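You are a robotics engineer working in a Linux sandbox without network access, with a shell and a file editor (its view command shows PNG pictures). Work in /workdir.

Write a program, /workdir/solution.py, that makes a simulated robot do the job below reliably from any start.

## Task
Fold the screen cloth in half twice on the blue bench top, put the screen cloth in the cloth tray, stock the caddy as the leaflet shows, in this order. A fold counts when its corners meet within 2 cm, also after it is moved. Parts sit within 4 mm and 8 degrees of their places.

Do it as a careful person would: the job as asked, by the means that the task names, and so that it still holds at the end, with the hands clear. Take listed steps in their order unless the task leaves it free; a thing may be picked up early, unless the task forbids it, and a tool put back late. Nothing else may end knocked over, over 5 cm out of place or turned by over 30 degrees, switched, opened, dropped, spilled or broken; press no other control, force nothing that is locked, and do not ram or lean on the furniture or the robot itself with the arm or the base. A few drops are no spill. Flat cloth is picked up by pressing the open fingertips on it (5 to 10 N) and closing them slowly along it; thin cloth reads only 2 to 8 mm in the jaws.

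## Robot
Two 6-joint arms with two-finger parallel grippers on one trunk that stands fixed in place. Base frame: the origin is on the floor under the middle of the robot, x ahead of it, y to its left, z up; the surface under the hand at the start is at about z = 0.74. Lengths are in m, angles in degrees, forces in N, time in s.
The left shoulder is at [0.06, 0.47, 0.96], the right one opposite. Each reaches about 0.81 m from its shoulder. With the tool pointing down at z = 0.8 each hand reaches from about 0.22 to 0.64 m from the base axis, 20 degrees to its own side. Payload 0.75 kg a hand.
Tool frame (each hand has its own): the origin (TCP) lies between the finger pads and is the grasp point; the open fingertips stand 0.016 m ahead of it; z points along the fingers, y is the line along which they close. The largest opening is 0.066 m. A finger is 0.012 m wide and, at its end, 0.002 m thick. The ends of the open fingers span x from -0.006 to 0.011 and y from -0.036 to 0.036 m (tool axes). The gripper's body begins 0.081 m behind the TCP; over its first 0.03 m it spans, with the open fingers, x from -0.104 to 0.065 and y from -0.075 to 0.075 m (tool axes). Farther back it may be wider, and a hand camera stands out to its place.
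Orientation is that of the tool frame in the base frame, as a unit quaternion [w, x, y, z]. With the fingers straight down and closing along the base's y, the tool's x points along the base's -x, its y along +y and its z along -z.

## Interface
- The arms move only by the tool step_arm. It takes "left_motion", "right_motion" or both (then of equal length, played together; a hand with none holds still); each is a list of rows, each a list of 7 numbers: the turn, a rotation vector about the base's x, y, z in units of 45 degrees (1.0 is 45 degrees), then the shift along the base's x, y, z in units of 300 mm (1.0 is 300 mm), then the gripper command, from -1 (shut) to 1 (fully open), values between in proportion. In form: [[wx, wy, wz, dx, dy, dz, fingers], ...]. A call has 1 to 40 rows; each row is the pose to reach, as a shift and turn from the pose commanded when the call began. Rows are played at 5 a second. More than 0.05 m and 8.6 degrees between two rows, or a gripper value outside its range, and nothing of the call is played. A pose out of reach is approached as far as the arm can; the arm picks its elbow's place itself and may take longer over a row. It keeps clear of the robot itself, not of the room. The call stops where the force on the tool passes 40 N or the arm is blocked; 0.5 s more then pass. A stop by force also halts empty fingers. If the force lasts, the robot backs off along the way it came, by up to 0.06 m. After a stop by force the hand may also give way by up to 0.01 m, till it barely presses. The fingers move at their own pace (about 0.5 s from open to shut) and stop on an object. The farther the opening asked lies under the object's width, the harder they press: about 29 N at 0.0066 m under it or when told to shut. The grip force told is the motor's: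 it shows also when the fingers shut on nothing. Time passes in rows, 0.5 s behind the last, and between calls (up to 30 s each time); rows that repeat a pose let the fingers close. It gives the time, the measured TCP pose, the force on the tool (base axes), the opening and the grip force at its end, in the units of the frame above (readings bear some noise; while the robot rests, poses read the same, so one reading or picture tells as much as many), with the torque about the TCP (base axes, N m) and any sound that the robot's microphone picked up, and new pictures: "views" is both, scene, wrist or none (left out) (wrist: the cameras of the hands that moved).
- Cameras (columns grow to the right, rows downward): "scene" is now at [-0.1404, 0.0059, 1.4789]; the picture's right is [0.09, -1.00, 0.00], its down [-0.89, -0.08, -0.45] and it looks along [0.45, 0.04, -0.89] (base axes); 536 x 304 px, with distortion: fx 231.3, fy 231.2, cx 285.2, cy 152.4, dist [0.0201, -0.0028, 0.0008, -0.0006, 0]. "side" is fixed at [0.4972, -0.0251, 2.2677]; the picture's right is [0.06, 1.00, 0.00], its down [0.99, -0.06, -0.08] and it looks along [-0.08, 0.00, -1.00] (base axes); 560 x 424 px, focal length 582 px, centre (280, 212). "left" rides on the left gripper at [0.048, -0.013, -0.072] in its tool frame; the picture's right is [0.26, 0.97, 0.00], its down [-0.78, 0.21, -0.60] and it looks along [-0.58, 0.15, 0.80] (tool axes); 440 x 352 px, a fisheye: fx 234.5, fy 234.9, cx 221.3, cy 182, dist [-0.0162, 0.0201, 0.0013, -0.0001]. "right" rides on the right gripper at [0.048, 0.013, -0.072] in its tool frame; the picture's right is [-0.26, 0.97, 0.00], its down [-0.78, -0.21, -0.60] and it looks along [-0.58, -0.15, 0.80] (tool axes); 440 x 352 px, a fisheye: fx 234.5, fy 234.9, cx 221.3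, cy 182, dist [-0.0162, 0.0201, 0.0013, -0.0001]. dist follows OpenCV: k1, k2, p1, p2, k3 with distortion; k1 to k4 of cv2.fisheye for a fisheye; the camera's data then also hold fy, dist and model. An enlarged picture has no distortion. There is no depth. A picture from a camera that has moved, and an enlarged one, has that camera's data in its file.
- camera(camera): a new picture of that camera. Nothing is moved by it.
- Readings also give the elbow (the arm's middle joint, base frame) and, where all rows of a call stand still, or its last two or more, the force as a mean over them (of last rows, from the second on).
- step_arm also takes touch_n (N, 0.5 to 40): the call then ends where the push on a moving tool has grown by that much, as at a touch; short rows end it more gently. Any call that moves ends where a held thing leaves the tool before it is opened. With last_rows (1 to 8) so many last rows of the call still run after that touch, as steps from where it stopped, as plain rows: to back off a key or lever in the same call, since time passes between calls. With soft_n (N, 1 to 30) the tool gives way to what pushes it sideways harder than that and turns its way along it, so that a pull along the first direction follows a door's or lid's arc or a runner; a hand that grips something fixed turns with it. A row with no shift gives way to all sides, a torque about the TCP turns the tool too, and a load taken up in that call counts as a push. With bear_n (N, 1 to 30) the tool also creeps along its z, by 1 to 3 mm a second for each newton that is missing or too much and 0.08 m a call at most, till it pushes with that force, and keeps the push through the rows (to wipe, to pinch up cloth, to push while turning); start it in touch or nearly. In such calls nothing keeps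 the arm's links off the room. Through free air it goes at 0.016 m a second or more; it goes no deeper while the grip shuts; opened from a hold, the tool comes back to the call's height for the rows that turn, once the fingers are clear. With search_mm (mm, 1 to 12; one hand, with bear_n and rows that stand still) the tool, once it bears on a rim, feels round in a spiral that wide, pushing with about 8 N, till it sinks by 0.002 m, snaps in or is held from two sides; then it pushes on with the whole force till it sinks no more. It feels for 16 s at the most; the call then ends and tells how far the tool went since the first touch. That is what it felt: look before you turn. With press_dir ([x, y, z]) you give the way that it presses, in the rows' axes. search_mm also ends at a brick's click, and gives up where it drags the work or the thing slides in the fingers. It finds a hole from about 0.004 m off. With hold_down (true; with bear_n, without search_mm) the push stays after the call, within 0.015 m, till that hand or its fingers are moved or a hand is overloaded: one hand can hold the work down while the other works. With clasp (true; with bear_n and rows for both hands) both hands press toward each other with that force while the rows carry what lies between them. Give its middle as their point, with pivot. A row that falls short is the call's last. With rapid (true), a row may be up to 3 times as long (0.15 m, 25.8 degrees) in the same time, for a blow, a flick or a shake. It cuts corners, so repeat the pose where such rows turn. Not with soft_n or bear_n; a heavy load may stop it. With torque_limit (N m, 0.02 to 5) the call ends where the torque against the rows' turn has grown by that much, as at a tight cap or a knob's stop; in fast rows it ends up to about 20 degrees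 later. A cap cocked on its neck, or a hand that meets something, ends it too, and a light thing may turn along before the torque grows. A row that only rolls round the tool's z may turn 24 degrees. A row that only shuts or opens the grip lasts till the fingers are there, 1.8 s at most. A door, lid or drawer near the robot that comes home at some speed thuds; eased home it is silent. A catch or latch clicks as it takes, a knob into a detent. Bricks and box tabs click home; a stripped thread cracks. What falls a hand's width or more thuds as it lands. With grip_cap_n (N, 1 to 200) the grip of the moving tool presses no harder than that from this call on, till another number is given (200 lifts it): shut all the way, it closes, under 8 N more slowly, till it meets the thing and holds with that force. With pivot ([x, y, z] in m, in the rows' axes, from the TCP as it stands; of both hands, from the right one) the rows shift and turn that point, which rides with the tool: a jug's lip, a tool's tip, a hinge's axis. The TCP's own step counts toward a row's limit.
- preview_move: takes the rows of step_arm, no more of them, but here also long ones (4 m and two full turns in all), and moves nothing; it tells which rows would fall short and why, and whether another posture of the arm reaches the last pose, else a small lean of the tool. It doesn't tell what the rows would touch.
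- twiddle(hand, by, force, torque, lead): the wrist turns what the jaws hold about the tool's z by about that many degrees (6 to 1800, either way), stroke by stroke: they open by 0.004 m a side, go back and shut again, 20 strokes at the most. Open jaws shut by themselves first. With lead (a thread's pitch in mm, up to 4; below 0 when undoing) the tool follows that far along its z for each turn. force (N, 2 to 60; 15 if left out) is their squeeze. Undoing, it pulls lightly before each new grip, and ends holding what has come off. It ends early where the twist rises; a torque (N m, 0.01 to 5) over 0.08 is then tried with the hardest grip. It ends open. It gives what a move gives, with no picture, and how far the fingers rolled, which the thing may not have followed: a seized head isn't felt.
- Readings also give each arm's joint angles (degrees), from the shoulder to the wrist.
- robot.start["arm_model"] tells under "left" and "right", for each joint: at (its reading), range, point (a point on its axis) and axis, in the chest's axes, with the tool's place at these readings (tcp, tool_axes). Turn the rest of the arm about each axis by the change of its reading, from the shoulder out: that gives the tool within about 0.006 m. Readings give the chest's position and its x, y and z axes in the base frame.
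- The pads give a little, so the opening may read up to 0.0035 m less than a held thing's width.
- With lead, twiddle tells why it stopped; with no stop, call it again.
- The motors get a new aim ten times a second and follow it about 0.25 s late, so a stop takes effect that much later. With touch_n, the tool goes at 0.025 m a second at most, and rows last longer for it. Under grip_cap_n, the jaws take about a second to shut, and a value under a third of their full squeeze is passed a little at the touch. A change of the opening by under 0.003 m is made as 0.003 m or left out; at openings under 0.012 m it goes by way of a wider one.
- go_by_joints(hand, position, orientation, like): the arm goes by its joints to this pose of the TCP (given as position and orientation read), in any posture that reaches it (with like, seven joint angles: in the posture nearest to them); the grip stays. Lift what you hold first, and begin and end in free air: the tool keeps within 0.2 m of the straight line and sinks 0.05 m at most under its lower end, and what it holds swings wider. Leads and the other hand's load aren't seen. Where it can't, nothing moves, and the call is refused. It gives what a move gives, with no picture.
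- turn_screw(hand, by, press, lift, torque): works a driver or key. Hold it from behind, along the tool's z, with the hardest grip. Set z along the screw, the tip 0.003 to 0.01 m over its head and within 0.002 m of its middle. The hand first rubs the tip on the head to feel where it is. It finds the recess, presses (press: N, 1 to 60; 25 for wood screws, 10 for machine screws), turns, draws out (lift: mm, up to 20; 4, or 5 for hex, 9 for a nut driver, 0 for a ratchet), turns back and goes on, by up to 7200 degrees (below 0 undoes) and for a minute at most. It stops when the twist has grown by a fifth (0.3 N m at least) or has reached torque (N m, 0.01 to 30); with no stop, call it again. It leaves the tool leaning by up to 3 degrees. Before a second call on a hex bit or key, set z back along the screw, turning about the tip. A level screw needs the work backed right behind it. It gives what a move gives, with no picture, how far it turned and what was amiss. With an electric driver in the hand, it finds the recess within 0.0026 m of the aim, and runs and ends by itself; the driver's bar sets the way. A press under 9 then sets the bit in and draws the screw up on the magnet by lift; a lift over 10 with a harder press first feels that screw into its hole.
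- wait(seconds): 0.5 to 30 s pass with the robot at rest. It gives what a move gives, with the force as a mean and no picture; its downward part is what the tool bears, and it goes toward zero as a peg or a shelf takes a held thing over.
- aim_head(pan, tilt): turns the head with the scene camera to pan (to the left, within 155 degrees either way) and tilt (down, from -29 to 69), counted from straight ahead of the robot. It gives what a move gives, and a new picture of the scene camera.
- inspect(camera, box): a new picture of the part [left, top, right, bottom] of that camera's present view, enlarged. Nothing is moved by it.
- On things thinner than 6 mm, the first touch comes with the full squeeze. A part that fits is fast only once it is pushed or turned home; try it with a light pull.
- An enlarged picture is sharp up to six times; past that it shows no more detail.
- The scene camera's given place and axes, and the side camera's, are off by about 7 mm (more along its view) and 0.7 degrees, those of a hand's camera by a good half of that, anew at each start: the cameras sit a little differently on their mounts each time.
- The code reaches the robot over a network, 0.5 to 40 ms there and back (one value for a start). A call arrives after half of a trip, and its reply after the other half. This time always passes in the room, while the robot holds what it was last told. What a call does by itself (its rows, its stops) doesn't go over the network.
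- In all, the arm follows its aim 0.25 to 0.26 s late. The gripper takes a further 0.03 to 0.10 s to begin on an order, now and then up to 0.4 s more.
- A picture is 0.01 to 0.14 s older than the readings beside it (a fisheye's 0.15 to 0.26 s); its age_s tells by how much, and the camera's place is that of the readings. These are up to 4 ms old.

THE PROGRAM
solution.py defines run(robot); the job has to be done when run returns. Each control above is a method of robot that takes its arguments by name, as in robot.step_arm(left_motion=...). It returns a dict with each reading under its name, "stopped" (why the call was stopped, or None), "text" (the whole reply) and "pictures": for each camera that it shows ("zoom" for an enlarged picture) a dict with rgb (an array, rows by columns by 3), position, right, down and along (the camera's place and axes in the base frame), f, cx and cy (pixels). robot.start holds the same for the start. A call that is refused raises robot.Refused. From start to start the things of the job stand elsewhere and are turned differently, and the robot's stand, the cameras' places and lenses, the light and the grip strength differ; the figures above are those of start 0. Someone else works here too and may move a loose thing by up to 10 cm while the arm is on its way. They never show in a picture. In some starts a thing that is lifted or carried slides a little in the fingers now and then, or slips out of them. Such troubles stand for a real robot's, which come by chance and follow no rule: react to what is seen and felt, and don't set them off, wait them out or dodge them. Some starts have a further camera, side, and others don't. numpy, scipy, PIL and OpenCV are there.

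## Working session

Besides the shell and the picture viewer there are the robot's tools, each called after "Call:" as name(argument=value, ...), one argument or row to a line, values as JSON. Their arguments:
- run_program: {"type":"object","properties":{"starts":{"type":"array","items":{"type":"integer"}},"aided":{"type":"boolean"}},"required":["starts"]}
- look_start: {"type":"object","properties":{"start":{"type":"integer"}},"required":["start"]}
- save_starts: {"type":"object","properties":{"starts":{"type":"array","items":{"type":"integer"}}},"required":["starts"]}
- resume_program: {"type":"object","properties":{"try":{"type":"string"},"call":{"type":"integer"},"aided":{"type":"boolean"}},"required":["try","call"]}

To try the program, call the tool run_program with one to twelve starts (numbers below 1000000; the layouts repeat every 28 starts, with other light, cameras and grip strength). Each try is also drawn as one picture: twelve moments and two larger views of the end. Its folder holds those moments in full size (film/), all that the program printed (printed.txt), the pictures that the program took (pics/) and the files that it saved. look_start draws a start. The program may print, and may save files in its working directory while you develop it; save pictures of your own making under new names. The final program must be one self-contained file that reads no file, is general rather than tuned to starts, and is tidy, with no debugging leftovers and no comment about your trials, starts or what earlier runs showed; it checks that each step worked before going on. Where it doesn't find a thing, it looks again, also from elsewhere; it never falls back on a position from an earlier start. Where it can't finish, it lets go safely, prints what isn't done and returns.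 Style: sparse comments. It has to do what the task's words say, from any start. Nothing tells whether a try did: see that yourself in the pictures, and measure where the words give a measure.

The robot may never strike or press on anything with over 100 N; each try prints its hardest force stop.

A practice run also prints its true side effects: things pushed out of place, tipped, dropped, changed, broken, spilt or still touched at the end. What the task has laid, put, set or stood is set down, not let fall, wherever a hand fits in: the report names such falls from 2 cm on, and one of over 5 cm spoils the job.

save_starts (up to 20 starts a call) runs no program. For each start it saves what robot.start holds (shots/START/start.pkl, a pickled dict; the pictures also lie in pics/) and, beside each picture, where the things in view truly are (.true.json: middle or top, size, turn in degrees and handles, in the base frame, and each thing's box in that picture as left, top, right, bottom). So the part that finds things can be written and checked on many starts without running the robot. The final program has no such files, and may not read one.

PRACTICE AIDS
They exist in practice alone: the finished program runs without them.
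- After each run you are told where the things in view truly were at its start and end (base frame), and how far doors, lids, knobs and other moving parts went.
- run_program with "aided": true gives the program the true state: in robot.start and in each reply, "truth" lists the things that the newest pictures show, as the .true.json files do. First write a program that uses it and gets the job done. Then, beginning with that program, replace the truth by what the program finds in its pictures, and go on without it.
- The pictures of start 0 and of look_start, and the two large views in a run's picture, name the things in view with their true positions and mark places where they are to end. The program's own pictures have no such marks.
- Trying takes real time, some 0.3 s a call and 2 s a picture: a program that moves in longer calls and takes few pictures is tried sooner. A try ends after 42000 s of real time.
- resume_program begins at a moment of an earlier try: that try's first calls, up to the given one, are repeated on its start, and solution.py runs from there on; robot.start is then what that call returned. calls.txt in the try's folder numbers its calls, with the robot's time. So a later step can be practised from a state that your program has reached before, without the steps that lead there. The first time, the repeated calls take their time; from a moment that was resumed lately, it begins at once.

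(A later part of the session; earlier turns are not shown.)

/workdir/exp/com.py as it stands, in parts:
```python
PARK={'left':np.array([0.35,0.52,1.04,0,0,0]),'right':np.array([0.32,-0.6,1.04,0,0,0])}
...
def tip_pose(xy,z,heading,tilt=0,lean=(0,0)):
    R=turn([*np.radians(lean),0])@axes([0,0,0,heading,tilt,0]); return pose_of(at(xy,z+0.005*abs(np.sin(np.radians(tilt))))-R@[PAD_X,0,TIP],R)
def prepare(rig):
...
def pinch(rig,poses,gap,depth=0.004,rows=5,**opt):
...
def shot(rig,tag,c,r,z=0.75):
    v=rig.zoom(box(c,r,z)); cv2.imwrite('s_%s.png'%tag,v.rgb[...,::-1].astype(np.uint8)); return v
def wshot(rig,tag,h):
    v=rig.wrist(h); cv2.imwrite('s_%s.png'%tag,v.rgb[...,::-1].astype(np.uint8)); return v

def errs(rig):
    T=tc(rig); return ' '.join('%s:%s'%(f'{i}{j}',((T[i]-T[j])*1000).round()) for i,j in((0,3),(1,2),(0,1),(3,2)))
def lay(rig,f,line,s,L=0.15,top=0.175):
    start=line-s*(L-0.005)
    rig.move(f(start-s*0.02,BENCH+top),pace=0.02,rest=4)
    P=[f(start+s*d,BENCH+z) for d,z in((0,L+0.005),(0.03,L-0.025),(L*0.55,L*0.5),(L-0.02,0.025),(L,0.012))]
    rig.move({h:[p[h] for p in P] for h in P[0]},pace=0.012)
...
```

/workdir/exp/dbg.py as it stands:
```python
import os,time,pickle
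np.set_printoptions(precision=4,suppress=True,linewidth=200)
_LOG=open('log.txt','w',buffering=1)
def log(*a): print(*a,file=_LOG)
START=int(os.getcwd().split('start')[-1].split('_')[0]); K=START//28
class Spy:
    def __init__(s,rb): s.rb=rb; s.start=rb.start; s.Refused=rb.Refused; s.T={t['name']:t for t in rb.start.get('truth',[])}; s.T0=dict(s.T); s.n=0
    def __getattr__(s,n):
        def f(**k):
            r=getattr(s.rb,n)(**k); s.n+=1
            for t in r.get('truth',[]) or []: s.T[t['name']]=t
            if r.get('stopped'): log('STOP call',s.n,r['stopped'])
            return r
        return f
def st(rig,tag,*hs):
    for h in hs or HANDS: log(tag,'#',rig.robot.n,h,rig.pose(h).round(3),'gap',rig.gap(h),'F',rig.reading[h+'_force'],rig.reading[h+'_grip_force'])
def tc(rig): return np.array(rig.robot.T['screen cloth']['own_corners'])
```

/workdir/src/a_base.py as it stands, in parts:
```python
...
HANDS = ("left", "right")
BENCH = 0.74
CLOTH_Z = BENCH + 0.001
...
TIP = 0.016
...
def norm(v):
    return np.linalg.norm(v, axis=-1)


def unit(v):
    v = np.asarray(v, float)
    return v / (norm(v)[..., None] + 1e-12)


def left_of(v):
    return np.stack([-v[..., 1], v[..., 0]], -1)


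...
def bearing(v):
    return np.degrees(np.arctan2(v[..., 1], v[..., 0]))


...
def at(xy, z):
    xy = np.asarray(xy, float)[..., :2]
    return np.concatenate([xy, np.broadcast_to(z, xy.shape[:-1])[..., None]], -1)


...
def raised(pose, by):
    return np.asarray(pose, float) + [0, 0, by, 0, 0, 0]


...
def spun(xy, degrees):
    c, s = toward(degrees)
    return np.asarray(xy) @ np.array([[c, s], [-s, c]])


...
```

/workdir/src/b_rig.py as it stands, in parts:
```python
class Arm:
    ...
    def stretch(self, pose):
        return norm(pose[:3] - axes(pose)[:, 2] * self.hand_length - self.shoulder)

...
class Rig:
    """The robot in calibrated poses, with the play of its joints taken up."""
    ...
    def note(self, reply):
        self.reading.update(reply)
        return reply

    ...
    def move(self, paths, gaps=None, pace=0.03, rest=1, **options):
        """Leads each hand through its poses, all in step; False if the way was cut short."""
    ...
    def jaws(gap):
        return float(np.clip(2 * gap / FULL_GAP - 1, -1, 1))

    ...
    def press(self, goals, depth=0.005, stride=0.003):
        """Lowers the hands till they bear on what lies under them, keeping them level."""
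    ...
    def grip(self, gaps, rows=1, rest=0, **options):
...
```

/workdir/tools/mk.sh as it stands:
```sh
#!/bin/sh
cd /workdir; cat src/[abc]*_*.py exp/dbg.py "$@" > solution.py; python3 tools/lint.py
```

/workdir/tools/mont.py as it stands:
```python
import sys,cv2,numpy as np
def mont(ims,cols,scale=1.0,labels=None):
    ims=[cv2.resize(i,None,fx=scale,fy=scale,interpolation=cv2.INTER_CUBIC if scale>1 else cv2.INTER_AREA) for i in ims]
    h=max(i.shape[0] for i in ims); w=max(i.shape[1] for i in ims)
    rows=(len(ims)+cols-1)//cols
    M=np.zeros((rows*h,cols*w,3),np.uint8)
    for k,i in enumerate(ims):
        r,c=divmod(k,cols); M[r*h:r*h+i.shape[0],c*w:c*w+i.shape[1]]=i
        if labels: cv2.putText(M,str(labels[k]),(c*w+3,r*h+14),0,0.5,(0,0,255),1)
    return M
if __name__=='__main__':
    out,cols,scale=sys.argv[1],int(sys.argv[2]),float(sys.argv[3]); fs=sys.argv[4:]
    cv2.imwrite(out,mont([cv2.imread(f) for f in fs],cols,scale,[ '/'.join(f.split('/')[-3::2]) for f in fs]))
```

```bash
cd /workdir; f=""; for s in 22 50 78 106 134 162; do for t in b d f g; do f="$f runs/017_start$s/s_$t.png"; done; done; python3 tools/mont.py v/m.png 4 0.8 $f; for s in 22 50 134; do grep -v '^ \[\|^\[\[' runs/017_start$s/log.txt | tail -12; done
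```

```text
shut # 24 right [ 0.419 -0.115  0.761 91.117  0.206 -0.17 ] gap 0.0025 F [-10.9, -11.8, 13.0] 18.4
lift # 25 left [  0.415   0.137   0.922 -88.599  -0.693  -0.745] gap 0.0025 F [1.2, -1.1, -7.2] 18.9
lift # 25 right [ 0.416 -0.114  0.917 91.162 -0.883  0.85 ] gap 0.0025 F [0.9, -1.1, -6.3] 18.4
bear # 38 left [  0.43    0.033   0.758 -89.916   0.405  -2.297] gap 0.0456 F [-10.4, 9.3, 8.4] 0.4
err [ 0.0001 -0.0014  0.0005 -0.2054  0.4051  0.203 ]
shut # 40 left [  0.415   0.037   0.759 -88.958   0.05   -1.95 ] gap 0.0036 F [16.6, -17.1, 11.0] 18.6
bear # 49 right [ 0.308  0.037  0.764  0.359 33.374  0.069] gap 0.0524 F [-3.2, -9.2, 18.0] 6.4
shut # 50 right [ 0.309  0.035  0.763 -0.483 33.232  0.081] gap 0.0 F [-5.3, -17.1, 18.7] 8.4
lift # 54 left [  0.416   0.035   0.929 -88.751  -0.423  -8.509] gap 0.0031 F [-14.3, 15.8, -3.8] 17.4
lift # 54 right [ 0.309  0.045  0.942 -0.771 33.136  1.053] gap 0.0 F [0.9, 4.8, -5.2] 7.0
end # 57 left [  0.394  -0.013   0.775 -89.063   0.72   -6.998] gap 0.0031 F [5.0, -6.7, 4.8] 17.5
end # 57 right [ 0.306 -0.051  0.777 -0.887 33.248  0.051] gap 0.0 F [2.9, 13.0, -7.1] 7.5
lift # 18 left [  0.415   0.14    0.916 -89.021  -0.985  -0.917] gap 0.0024 F [-2.1, 0.6, -7.2] 23.6
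lift # 18 right [ 0.416 -0.118  0.916 90.599 -1.085  0.827] gap 0.0024 F [-0.1, 0.0, -6.5] 22.8
bear # 31 left [  0.435   0.032   0.759 -89.669   0.254  -2.295] gap 0.0452 F [-18.3, 20.8, 11.4] 0.1
err [ 0.0017 -0.0011  0.0006  0.0425  0.2541  0.2051]
shut # 33 left [  0.421   0.029   0.759 -89.771   1.322  -6.282] gap 0.0034 F [17.4, -15.7, 8.5] 23.2
bear # 40 right [ 0.312  0.037  0.762  0.975 33.369 -0.112] gap 0.0504 F [-2.3, 5.8, 19.9] 2.8
STOP call 41 stopped in row 7 (right hand): the held thing left the tool; the commanded pose is now the measured one
shut # 47 right [ 0.311  0.036  0.762 -0.206 33.117  0.24 ] gap 0.0 F [-1.3, -3.9, 4.8] 4.4
lift # 51 left [  0.423   0.028   0.951 -89.342   3.062  -6.589] gap 0.0034 F [2.0, -1.6, -0.1] 23.0
lift # 51 right [ 0.312  0.042  0.938 -0.414 32.974  0.244] gap 0.0 F [-0.6, -0.4, -7.1] 4.5
end # 54 left [  0.396  -0.014   0.775 -89.613   2.07   -7.008] gap 0.0034 F [-14.0, 19.6, 2.4] 22.6
end # 54 right [ 0.31  -0.047  0.776 -0.136 32.815  0.189] gap 0.0 F [3.6, 13.6, -6.7] 3.9
shut # 17 right [ 0.419 -0.109  0.757 90.995  0.739 -0.423] gap 0.0025 F [-10.5, -8.0, 18.5] 19.7
lift # 18 left [  0.41    0.14    0.918 -88.834  -1.391  -1.337] gap 0.0025 F [-1.3, -0.6, -8.5] 19.7
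lift # 18 right [ 0.416 -0.12   0.913 91.44  -1.306  1.577] gap 0.0023 F [-1.0, 1.0, -6.8] 20.0
bear # 31 left [  0.429   0.036   0.759 -87.629   0.179  -4.739] gap 0.0455 F [-13.5, 16.1, 8.3] 0.1
err [ 0.0013 -0.0012  0.0006 -0.0512  0.1794  0.261 ]
shut # 33 left [  0.412   0.038   0.758 -87.171  -0.145  -7.408] gap 0.0023 F [13.4, -8.9, 9.4] 22.0
bear # 44 right [ 0.306  0.035  0.761  2.091 33.057  0.144] gap 0.0491 F [1.1, -6.1, 14.8] 0.1
shut # 45 right [ 0.307  0.033  0.76   1.458 33.02  -0.148] gap 0.002 F [0.7, -6.5, 15.0] 20.2
lift # 49 left [  0.413   0.033   0.941 -87.106   0.289  -8.009] gap 0.0023 F [-15.7, 16.8, -4.3] 21.6
lift # 49 right [ 0.307  0.038  0.936  1.457 32.506 -0.211] gap 0.002 F [0.8, -1.6, -7.0] 20.4
end # 52 left [  0.395  -0.011   0.773 -87.226   0.54   -7.058] gap 0.0023 F [-2.9, 4.8, 4.5] 22.2
end # 52 right [ 0.305 -0.048  0.774  1.682 33.132 -0.244] gap 0.002 F [2.7, 12.2, -6.8] 19.8
```

View /workdir/v/m.png

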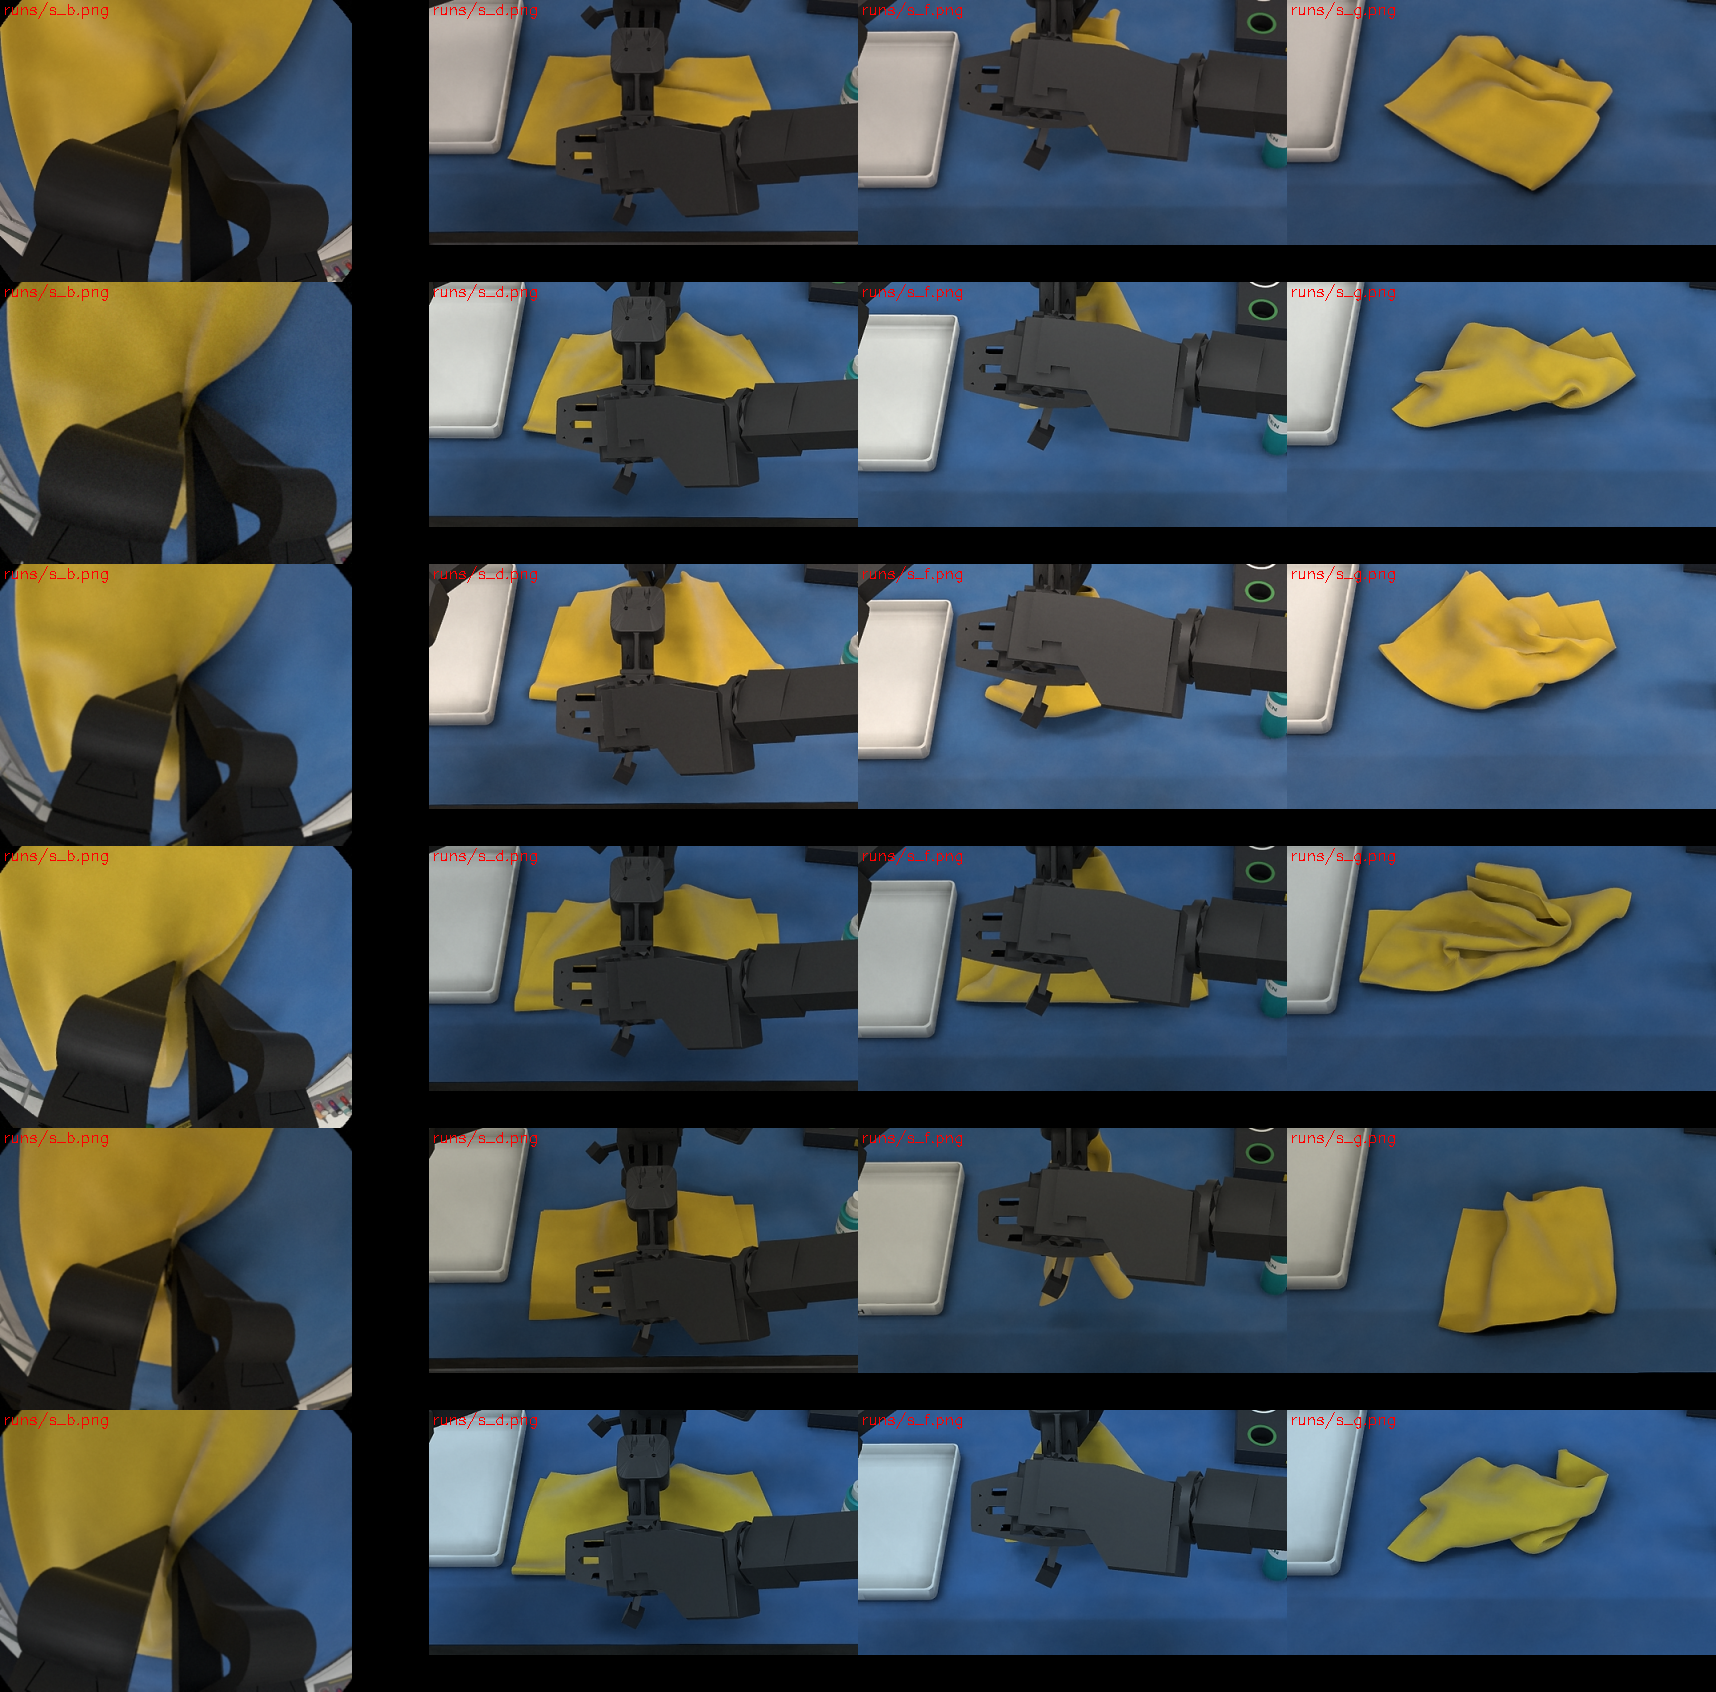

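```bash
cd /workdir
cat >> exp/com.py <<'EOF'
def sweep(rig,h,out,gap,share,roll,rows=8):
    axis=at(left_of(out),0); M=[]
    for k in np.r_[np.linspace(0,1,rows+1)[1:],1,1]:
        w=axis*np.radians(roll)*k; d=at(-out*share*gap/2*k,0)-np.cross(w,[0,0,-TIP])
        M.append([*(w/(np.pi/4)).tolist(),*(d/0.3).tolist(),rig.jaws(gap*(1-k))])
    rig.arms[h].order=0.0
    return rig.note(rig.robot.step_arm(**{h+'_motion':M},grip_cap_n=20))
def fold1r(rig,C,c,rot,sign,gap=0.05):
    Lm,Rm=(C[0]+C[3])/2,(C[1]+C[2])/2; e=unit(Rm-Lm); mid=(Lm+Rm)/2-left_of(e)*0.003*sign; span=norm(Rm-Lm)-2*0.018
    def both(mid,z,e): return {h:tip_pose(mid+e*sg*span/2,z,bearing(-e*sg)) for h,sg in(('left',-1),('right',1))}
    P=both(mid,CLOTH_Z,e); rig.move({h:raised(p,0.13) for h,p in P.items()})
    pinch(rig,P,gap,rows=6)
    rig.move(both(mid,BENCH+0.175,e),pace=0.015); st(rig,'lift')
    e2=spun(e,rot); d=left_of(e2)*sign
    rig.move({h:[both(mid+(c-d*0.09-mid)*k,BENCH+0.175,spun(e,rot*k))[h] for k in np.linspace(0,1,6)[1:]] for h in HANDS},pace=0.02)
    lay(rig,lambda m,z:both(m,z,e2),c+d*0.075,d)
    rig.grip({h:gap for h in HANDS},rows=3,grip_cap_n=200)
    rig.move({h:raised(rig.pose(h),0.14) for h in HANDS})
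    rig.move({'right':[rig.pose('right')+[0,-0.15,0.1,0,0,0],PARK['right']]},pace=0.04)
    shot(rig,'c',c,0.17); print('fold1',errs(rig)[:36]); return d
def lean_to(u,deg): return left_of(u)*deg
EOF
cat > exp/e13.py <<'EOF'
def run(robot):
    gap,inset,lean,swp,r0,r1=[(.05,.06,40,0,2.5,6),(.064,.06,40,0,2,6),(.05,.06,15,1,2.5,6),(.05,.075,40,0,2.5,2.5),(.04,.05,40,0,3,8),(.064,.075,25,1,2,2)][K%6]
    rig=Rig(Spy(robot)); t0=time.time(); h='left'
    scene,C=prepare(rig); D=(C-tc(rig)[:,:2]).mean(0); c=np.array([0.385,0.05])
    d=fold1r(rig,C,c,-35,-1)
    Q=tc(rig)[:,:2]+D; A,B=(Q[0]+Q[3])/2,(Q[1]+Q[2])/2; u=unit(A-B); v=left_of(u)*np.sign(left_of(u)@d)
    end=B+v*inset+u*min((Q[1]-B)@u,(Q[2]-B)@u); hd=bearing(-v); tilt=20
    pose=lambda s,z,ln:tip_pose(end+u*s,z,hd,tilt,lean_to(u,ln))
    pa=pose(gap/2-0.006,CLOTH_Z+0.001,-r0); log('stretch',rig.arms[h].stretch(pa),pa)
    rig.move({h:raised(pa,0.1)},{h:gap}); rig.move({h:raised(pa,0.016)},pace=0.02); rig.move({h:raised(pa,0.007)},pace=0.012)
    rig.press({h:pa},0.005); st(rig,'bear',h); log('err',rig.pose(h)-pa); wshot(rig,'a',h)
    if sweep(rig,h,-u,gap,1,r1-r0)['stopped']: rig.grip({h:0},rest=2)
    st(rig,'shut',h); wshot(rig,'b',h); log(tc(rig)); s0=(rig.pose(h)[:2]-end)@u; L=0.3; s1=L-s0-0.006
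    rig.move({h:[pose(s0+0.02,BENCH+0.035,0),pose(s0+0.06,BENCH+0.08,lean*0.2),pose(0.15,BENCH+0.1,lean*0.5)]},pace=0.015); g=rig.gap(h); shot(rig,'d',c,0.15,0.78); log(tc(rig))
    rig.move({h:[pose(s1-0.06,BENCH+0.075,lean*0.8),pose(s1-0.02,BENCH+0.035,lean),pose(s1,BENCH+0.014,lean)]},pace=0.012); st(rig,'end',h); shot(rig,'e',end+u*0.22,0.11); log(tc(rig))
    rig.move({h:[pose(s1+0.008,BENCH+0.014+0.015*np.sin(np.radians(lean)),lean)]},{h:0.03},pace=0.003,grip_cap_n=200); shot(rig,'f',end+u*0.22,0.11)
    if swp: rig.move({h:[pose(s1+0.07,BENCH+0.014+0.015*np.sin(np.radians(lean)),lean)]},pace=0.008)
    else: rig.move({h:[pose(s1+0.06,BENCH+0.05,lean)]},pace=0.008)
    rig.move({h:rig.pose(h)+[0,0.1,0.15,0,0,0]})
    shot(rig,'g',end+u*0.22,0.11); log(tc(rig)); print('fold2',g,errs(rig),round(time.time()-t0))
EOF
tools/mk.sh exp/com.py exp/e13.py
```

```text
(no output)
```

Call:
run_program(
  starts=[22,50,78,106,134,162],
  aided=true,
)

```text
start 22: the program ran to its end; ended at 75 s after 45 calls; force stops 0; side effects: none; picture: runs/018_start22/film.png
truly, at the start (base frame, m): screen cloth middle [0.412, 0.011, 0.741], its own corners [[0.261, 0.159, 0.741], [0.263, -0.139, 0.741], [0.562, -0.132, 0.742], [0.558, 0.157, 0.741]], 99% lying open; blue bench top top [0.585, -0.025, 0.74], turned -90.0 degrees; cloth tray inside top [0.435, 0.31, 0.744], turned -90.0 degrees; cleaning caddy middle [0.577, -0.285, 0.754], turned -97.0 degrees; solvent bottle middle [0.511, -0.472, 0.793], turned 170.0 degrees; screen spray middle [0.366, -0.189, 0.794], turned -3.0 degrees; finger cot tube middle [0.316, -0.332, 0.775], turned 171.0 degrees; air blower middle [0.382, -0.337, 0.794], turned 148.0 degrees; swab tube middle [0.463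, -0.348, 0.783], turned 85.0 degrees; lens brush middle [0.312, -0.475, 0.78], turned 7.0 degrees; inspection torch middle [0.297, -0.263, 0.782], turned -175.0 degrees; sticker tub middle [0.367, -0.267, 0.769], turned 161.0 degrees; cloth tray middle [0.435, 0.31, 0.752], turned -90.0 degrees
truly, at the end (base frame, m): screen cloth middle [0.406, 0.121, 0.748], its own corners [[0.504, 0.137, 0.741], [0.474, 0.135, 0.782], [0.475, 0.124, 0.775], [0.502, 0.125, 0.742]], 25% lying open; blue bench top top [0.585, -0.025, 0.74], turned -90.0 degrees; cloth tray inside top [0.435, 0.31, 0.744], turned -90.0 degrees; cleaning caddy middle [0.577, -0.285, 0.754], turned -97.0 degrees; solvent bottle middle [0.511, -0.472, 0.793], turned 170.0 degrees; screen spray middle [0.366, -0.189, 0.794], turned -3.0 degrees; finger cot tube middle [0.316, -0.332, 0.775], turned 171.0 degrees; air blower middle [0.382, -0.337, 0.794], turned 148.0 degrees; swab tube middle [0.463, -0.348, 0.783], turned 85.0 degrees; lens brush middle [0.312, -0.475, 0.78], turned 7.0 degrees; inspection torch middle [0.297, -0.263, 0.782], turned -175.0 degrees; sticker tub middle [0.367, -0.267, 0.769], turned 161.0 degrees; cloth tray middle [0.435, 0.31, 0.752], turned -90.0 degrees; box of nitrile gloves middle [0.845, 0.445, 0.773], turned -88.0 degrees; pack of surface wipes middle [0.855, 0.175, 0.766], turned -93.0 degrees
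fold1 03:[ 0.  7. -1.] 12:[-3.  2. -2.] 01
fold2 0.0025 03:[ 2. 12. -1.] 12:[-1. 11.  7.] 01:[ 30.   2. -41.] 32:[ 27.   1. -33.] 170

start 50: the program ran to its end; ended at 70 s after 44 calls; force stops 0; side effects: none; picture: runs/018_start50/film.png
truly, at the start (base frame, m): screen cloth middle [0.412, 0.011, 0.741], its own corners [[0.261, 0.159, 0.741], [0.263, -0.139, 0.741], [0.562, -0.132, 0.742], [0.558, 0.157, 0.741]], 99% lying open; blue bench top top [0.585, -0.025, 0.74], turned -90.0 degrees; cloth tray inside top [0.435, 0.31, 0.744], turned -90.0 degrees; cleaning caddy middle [0.577, -0.285, 0.754], turned -97.0 degrees; solvent bottle middle [0.511, -0.472, 0.793], turned 170.0 degrees; screen spray middle [0.366, -0.189, 0.794], turned -3.0 degrees; finger cot tube middle [0.316, -0.332, 0.775], turned 171.0 degrees; air blower middle [0.382, -0.337, 0.794], turned 148.0 degrees; swab tube middle [0.463, -0.348, 0.783], turned 85.0 degrees; lens brush middle [0.312, -0.475, 0.78], turned 7.0 degrees; inspection torch middle [0.297, -0.263, 0.782], turned -175.0 degrees; sticker tub middle [0.367, -0.267, 0.769], turned 161.0 degrees; cloth tray middle [0.435, 0.31, 0.752], turned -90.0 degrees; leaflet middle [0.811, -0.232, 0.873], turned -87.0 degrees
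truly, at the end (base frame, m): screen cloth middle [0.416, 0.122, 0.746], its own corners [[0.518, 0.151, 0.741], [0.495, 0.13, 0.754], [0.507, 0.149, 0.745], [0.519, 0.142, 0.741]], 26% lying open; blue bench top top [0.585, -0.025, 0.74], turned -90.0 degrees; cloth tray inside top [0.435, 0.31, 0.744], turned -90.0 degrees; cleaning caddy middle [0.577, -0.285, 0.754], turned -97.0 degrees; solvent bottle middle [0.511, -0.472, 0.793], turned 170.0 degrees; screen spray middle [0.366, -0.189, 0.794], turned -3.0 degrees; finger cot tube middle [0.316, -0.332, 0.775], turned 171.0 degrees; air blower middle [0.382, -0.337, 0.794], turned 148.0 degrees; swab tube middle [0.463, -0.348, 0.783], turned 85.0 degrees; lens brush middle [0.312, -0.475, 0.78], turned 7.0 degrees; inspection torch middle [0.297, -0.263, 0.782], turned -175.0 degrees; sticker tub middle [0.367, -0.267, 0.769], turned 161.0 degrees; cloth tray middle [0.435, 0.31, 0.752], turned -90.0 degrees; box of nitrile gloves middle [0.845, 0.445, 0.773], turned -88.0 degrees; pack of surface wipes middle [0.855, 0.175, 0.766], turned -93.0 degrees
fold1 03:[-2.  5.  0.] 12:[ 1.  1. -2.] 01
fold2 0.0032 03:[-1.  9.  0.] 12:[-12. -19.   9.] 01:[ 23.  21. -13.] 32:[12. -7. -4.] 143

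start 78: the program ran to its end; ended at 70 s after 41 calls; force stops 0; side effects: none; picture: runs/018_start78/film.png
truly, at the start (base frame, m): screen cloth middle [0.412, 0.011, 0.741], its own corners [[0.261, 0.159, 0.741], [0.263, -0.139, 0.741], [0.562, -0.132, 0.742], [0.558, 0.157, 0.741]], 99% lying open; blue bench top top [0.585, -0.025, 0.74], turned -90.0 degrees; cloth tray inside top [0.435, 0.31, 0.744], turned -90.0 degrees; cleaning caddy middle [0.577, -0.285, 0.754], turned -97.0 degrees; solvent bottle middle [0.511, -0.472, 0.793], turned 170.0 degrees; screen spray middle [0.366, -0.189, 0.794], turned -3.0 degrees; finger cot tube middle [0.316, -0.332, 0.775], turned 171.0 degrees; air blower middle [0.382, -0.337, 0.794], turned 148.0 degrees; swab tube middle [0.463, -0.348, 0.783], turned 85.0 degrees; lens brush middle [0.312, -0.475, 0.78], turned 7.0 degrees; inspection torch middle [0.297, -0.263, 0.782], turned -175.0 degrees; sticker tub middle [0.367, -0.267, 0.769], turned 161.0 degrees; cloth tray middle [0.435, 0.31, 0.752], turned -90.0 degrees
truly, at the end (base frame, m): screen cloth middle [0.402, 0.109, 0.748], its own corners [[0.506, 0.145, 0.741], [0.414, 0.107, 0.748], [0.497, 0.171, 0.745], [0.505, 0.133, 0.742]], 30% lying open; blue bench top top [0.585, -0.025, 0.74], turned -90.0 degrees; cloth tray inside top [0.434, 0.348, 0.744], turned -90.0 degrees; cleaning caddy middle [0.577, -0.285, 0.754], turned -97.0 degrees; solvent bottle middle [0.511, -0.472, 0.793], turned 170.0 degrees; screen spray middle [0.366, -0.189, 0.794], turned -3.0 degrees; finger cot tube middle [0.316, -0.332, 0.775], turned 171.0 degrees; air blower middle [0.382, -0.337, 0.794], turned 148.0 degrees; swab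 tube middle [0.463, -0.348, 0.783], turned 85.0 degrees; lens brush middle [0.312, -0.475, 0.78], turned 7.0 degrees; inspection torch middle [0.297, -0.263, 0.782], turned -175.0 degrees; sticker tub middle [0.367, -0.267, 0.769], turned 161.0 degrees; cloth tray middle [0.434, 0.348, 0.752], turned -90.0 degrees; box of nitrile gloves middle [0.845, 0.445, 0.773], turned -88.0 degrees; pack of surface wipes middle [0.855, 0.175, 0.766], turned -93.0 degrees
fold1 03:[-2.  6. -1.] 12:[-1.  2. -2.] 01
fold2 0.0025 03:[ 1. 12. -1.] 12:[-83. -64.   3.] 01:[92. 38. -7.] 32:[  8. -38.  -3.] 143

start 106: the program ran to its end; ended at 75 s after 47 calls; force stops 0; side effects: none; picture: runs/018_start106/film.png
truly, at the start (base frame, m): screen cloth middle [0.412, 0.011, 0.741], its own corners [[0.261, 0.159, 0.741], [0.263, -0.139, 0.741], [0.562, -0.132, 0.742], [0.558, 0.157, 0.741]], 99% lying open; blue bench top top [0.585, -0.025, 0.74], turned -90.0 degrees; cloth tray inside top [0.435, 0.31, 0.744], turned -90.0 degrees; cleaning caddy middle [0.577, -0.285, 0.754], turned -97.0 degrees; solvent bottle middle [0.511, -0.472, 0.793], turned 170.0 degrees; screen spray middle [0.366, -0.189, 0.794], turned -3.0 degrees; finger cot tube middle [0.316, -0.332, 0.775], turned 171.0 degrees; air blower middle [0.382, -0.336, 0.794], turned 148.0 degrees; swab tube middle [0.463, -0.348, 0.783], turned 85.0 degrees; lens brush middle [0.313, -0.475, 0.78], turned 7.0 degrees; inspection torch middle [0.297, -0.263, 0.782], turned -175.0 degrees; sticker tub middle [0.367, -0.267, 0.769], turned 161.0 degrees; cloth tray middle [0.435, 0.31, 0.752], turned -90.0 degrees
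truly, at the end (base frame, m): screen cloth middle [0.415, 0.121, 0.746], its own corners [[0.507, 0.136, 0.741], [0.51, 0.14, 0.749], [0.52, 0.157, 0.741], [0.505, 0.126, 0.742]], 27% lying open; blue bench top top [0.585, -0.025, 0.74], turned -90.0 degrees; cloth tray inside top [0.436, 0.312, 0.744], turned -90.0 degrees; cleaning caddy middle [0.577, -0.285, 0.754], turned -97.0 degrees; solvent bottle middle [0.511, -0.472, 0.793], turned 170.0 degrees; screen spray middle [0.366, -0.189, 0.794], turned -3.0 degrees; finger cot tube middle [0.316, -0.332, 0.775], turned 171.0 degrees; air blower middle [0.382, -0.336, 0.794], turned 148.0 degrees; swab tube middle [0.463, -0.348, 0.783], turned 85.0 degrees; lens brush middle [0.313, -0.475, 0.78], turned 7.0 degrees; inspection torch middle [0.297, -0.263, 0.782], turned -175.0 degrees; sticker tub middle [0.367, -0.267, 0.769], turned 161.0 degrees; cloth tray middle [0.436, 0.312, 0.752], turned -90.0 degrees; box of nitrile gloves middle [0.845, 0.445, 0.773], turned -88.0 degrees; pack of surface wipes middle [0.855, 0.175, 0.766], turned -93.0 degrees
fold1 03:[ 0.  6. -1.] 12:[-2.  2. -2.] 01
fold2 0.0031 03:[ 2. 10. -1.] 12:[-10. -17.   8.] 01:[-3. -4. -8.] 32:[-15. -31.   1.] 165

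start 134: the program ran to its end; ended at 73 s after 43 calls; force stops 1, the hardest at 40 N; side effects: none; picture: runs/018_start134/film.png
truly, at the start (base frame, m): screen cloth middle [0.412, 0.011, 0.741], its own corners [[0.261, 0.159, 0.741], [0.263, -0.139, 0.741], [0.562, -0.132, 0.742], [0.558, 0.157, 0.741]], 99% lying open; blue bench top top [0.585, -0.025, 0.74], turned -90.0 degrees; cloth tray inside top [0.435, 0.31, 0.744], turned -90.0 degrees; cleaning caddy middle [0.577, -0.285, 0.754], turned -97.0 degrees; solvent bottle middle [0.511, -0.472, 0.793], turned 170.0 degrees; screen spray middle [0.366, -0.189, 0.794], turned -3.0 degrees; finger cot tube middle [0.316, -0.332, 0.775], turned 171.0 degrees; air blower middle [0.382, -0.336, 0.794], turned 148.0 degrees; swab tube middle [0.463, -0.348, 0.783], turned 85.0 degrees; lens brush middle [0.313, -0.475, 0.78], turned 7.0 degrees; inspection torch middle [0.297, -0.263, 0.782], turned -175.0 degrees; sticker tub middle [0.367, -0.267, 0.769], turned 161.0 degrees; cloth tray middle [0.435, 0.31, 0.752], turned -90.0 degrees
truly, at the end (base frame, m): screen cloth middle [0.402, 0.091, 0.746], its own corners [[0.507, 0.137, 0.741], [0.416, -0.056, 0.741], [0.499, 0.14, 0.756], [0.508, 0.131, 0.741]], 34% lying open; blue bench top top [0.585, -0.025, 0.74], turned -90.0 degrees; cloth tray inside top [0.435, 0.31, 0.744], turned -90.0 degrees; cleaning caddy middle [0.577, -0.285, 0.754], turned -97.0 degrees; solvent bottle middle [0.511, -0.472, 0.793], turned 170.0 degrees; screen spray middle [0.366, -0.189, 0.794], turned -3.0 degrees; finger cot tube middle [0.316, -0.332, 0.775], turned 171.0 degrees; air blower middle [0.382, -0.336, 0.794], turned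 148.0 degrees; swab tube middle [0.463, -0.348, 0.783], turned 85.0 degrees; lens brush middle [0.313, -0.475, 0.78], turned 7.0 degrees; inspection torch middle [0.297, -0.263, 0.782], turned -175.0 degrees; sticker tub middle [0.367, -0.267, 0.769], turned 161.0 degrees; cloth tray middle [0.435, 0.31, 0.752], turned -90.0 degrees; box of nitrile gloves middle [0.845, 0.445, 0.773], turned -88.0 degrees; pack of surface wipes middle [0.855, 0.175, 0.766], turned -93.0 degrees
fold1 03:[-1.  6.  0.] 12:[ 1.  1. -2.] 01
fold2 0.0022 03:[-1.  6.  0.] 12:[ -83. -196.  -15.] 01:[ 91. 193.   0.] 32:[  9.  -9. -15.] 150

start 162: the program ran to its end; ended at 71 s after 43 calls; force stops 0; side effects: none; picture: runs/018_start162/film.png
truly, at the start (base frame, m): screen cloth middle [0.412, 0.011, 0.741], its own corners [[0.261, 0.159, 0.741], [0.263, -0.139, 0.741], [0.562, -0.132, 0.742], [0.558, 0.157, 0.741]], 99% lying open; blue bench top top [0.585, -0.025, 0.74], turned -90.0 degrees; cloth tray inside top [0.435, 0.31, 0.744], turned -90.0 degrees; cleaning caddy middle [0.577, -0.285, 0.754], turned -97.0 degrees; solvent bottle middle [0.511, -0.472, 0.793], turned 170.0 degrees; screen spray middle [0.366, -0.189, 0.794], turned -3.0 degrees; finger cot tube middle [0.316, -0.332, 0.775], turned 171.0 degrees; air blower middle [0.382, -0.337, 0.794], turned 148.0 degrees; swab tube middle [0.463, -0.348, 0.783], turned 85.0 degrees; lens brush middle [0.312, -0.475, 0.78], turned 7.0 degrees; inspection torch middle [0.297, -0.263, 0.782], turned -175.0 degrees; sticker tub middle [0.367, -0.267, 0.769], turned 161.0 degrees; cloth tray middle [0.435, 0.31, 0.752], turned -90.0 degrees
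truly, at the end (base frame, m): screen cloth middle [0.421, 0.122, 0.745], its own corners [[0.52, 0.15, 0.741], [0.504, 0.131, 0.749], [0.516, 0.145, 0.744], [0.521, 0.142, 0.741]], 27% lying open; blue bench top top [0.585, -0.025, 0.74], turned -90.0 degrees; cloth tray inside top [0.444, 0.335, 0.744], turned -85.0 degrees; cleaning caddy middle [0.577, -0.285, 0.754], turned -97.0 degrees; solvent bottle middle [0.511, -0.472, 0.793], turned 170.0 degrees; screen spray middle [0.366, -0.189, 0.794], turned -3.0 degrees; finger cot tube middle [0.316, -0.332, 0.775], turned 171.0 degrees; air blower middle [0.382, -0.337, 0.794], turned 148.0 degrees; swab tube middle [0.463, -0.348, 0.783], turned 85.0 degrees; lens brush middle [0.312, -0.475, 0.78], turned 7.0 degrees; inspection torch middle [0.297, -0.263, 0.782], turned -175.0 degrees; sticker tub middle [0.367, -0.267, 0.769], turned 161.0 degrees; cloth tray middle [0.444, 0.335, 0.752], turned -85.0 degrees; box of nitrile gloves middle [0.845, 0.445, 0.773], turned -88.0 degrees; pack of surface wipes middle [0.855, 0.175, 0.766], turned -93.0 degrees
fold1 03:[-1.  7. -1.] 12:[-5.  5. -2.] 01
fold2 0.0034 03:[-1.  8.  0.] 12:[-12. -14.   5.] 01:[16. 19. -8.] 32:[ 5. -3. -3.] 157
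```

```bash
cd /workdir; f=""; for s in 22 50 78 106 134 162; do for t in b d e g; do f="$f runs/018_start$s/s_$t.png"; done; done; python3 tools/mont.py v/m.png 4 0.8 $f; for s in 22 50 78 106 134 162; do grep 'STOP' runs/018_start$s/log.txt; grep -A1 '^bear.*left' runs/018_start$s/log.txt | tail -2; grep '^shut.*left' runs/018_start$s/log.txt | tail -1; done
```

```text
bear # 33 left [  0.296  -0.056   0.763 -36.854  20.231   2.833] gap 0.0484 F [-8.1, 21.6, 23.3] 0.0
err [-0.0001 -0.001   0.0032 -0.5642  0.2504  0.1731]
shut # 35 left [  0.304  -0.049   0.762 -37.282  21.668   5.018] gap 0.0028 F [1.3, -13.9, 11.7] 18.0
STOP call 16 stopped in row 1 (left hand): the held thing left the tool; the commanded pose is now the measured one
bear # 32 left [  0.305  -0.052   0.763 -36.078  20.262   1.943] gap 0.063 F [-10.5, 18.1, 21.2] 0.1
err [-0.0005 -0.0012  0.0034  0.1317  0.2744 -0.1853]
shut # 34 left [  0.317  -0.042   0.763 -38.064  21.612   4.757] gap 0.0096 F [-1.7, -13.5, 11.1] 17.4
bear # 29 left [  0.294  -0.056   0.765 -35.021  20.512   2.333] gap 0.0496 F [-2.2, -3.6, 16.2] 0.1
err [-0.     -0.0023  0.0054  0.0314  0.5323 -0.3275]
shut # 31 left [  0.303  -0.043   0.764 -36.813  21.268   5.502] gap 0.0027 F [-2.0, -5.9, 10.0] 20.1
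STOP call 17 stopped in row 4 (left hand): the held thing left the tool; the commanded pose is now the measured one
bear # 35 left [  0.283  -0.046   0.762 -37.323  20.211   2.673] gap 0.0481 F [-5.6, 3.3, 24.9] 0.1
err [-0.0005 -0.0008  0.0025 -0.3149  0.2311  0.0126]
shut # 37 left [  0.291  -0.039   0.762 -37.192  21.66    0.8  ] gap 0.0045 F [-0.2, -18.0, 15.0] 13.9
STOP call 31 stopped in row 2 (left hand): the force on the tool passed its limit at 40 N (the readings are from after the stop); the commanded pose is now the measured one
bear # 31 left [  0.302  -0.066   0.762 -37.099  19.858   3.393] gap 0.0398 F [0.9, -1.3, 3.0] 0.2
err [ 0.0002  0.0002  0.0019 -0.706  -0.1136  0.2012]
shut # 33 left [  0.309  -0.053   0.762 -39.161  19.777   8.56 ] gap 0.0022 F [0.0, 1.8, 0.6] 20.1
bear # 31 left [  0.289  -0.039   0.763 -37.27   20.182   2.298] gap 0.0628 F [-7.7, 8.1, 27.2] 0.0
err [-0.0013 -0.0009  0.0029 -0.8703  0.1944  0.1702]
shut # 33 left [  0.303  -0.027   0.763 -36.042  21.817   0.141] gap 0.0095 F [-1.5, -16.8, 15.0] 17.3
```

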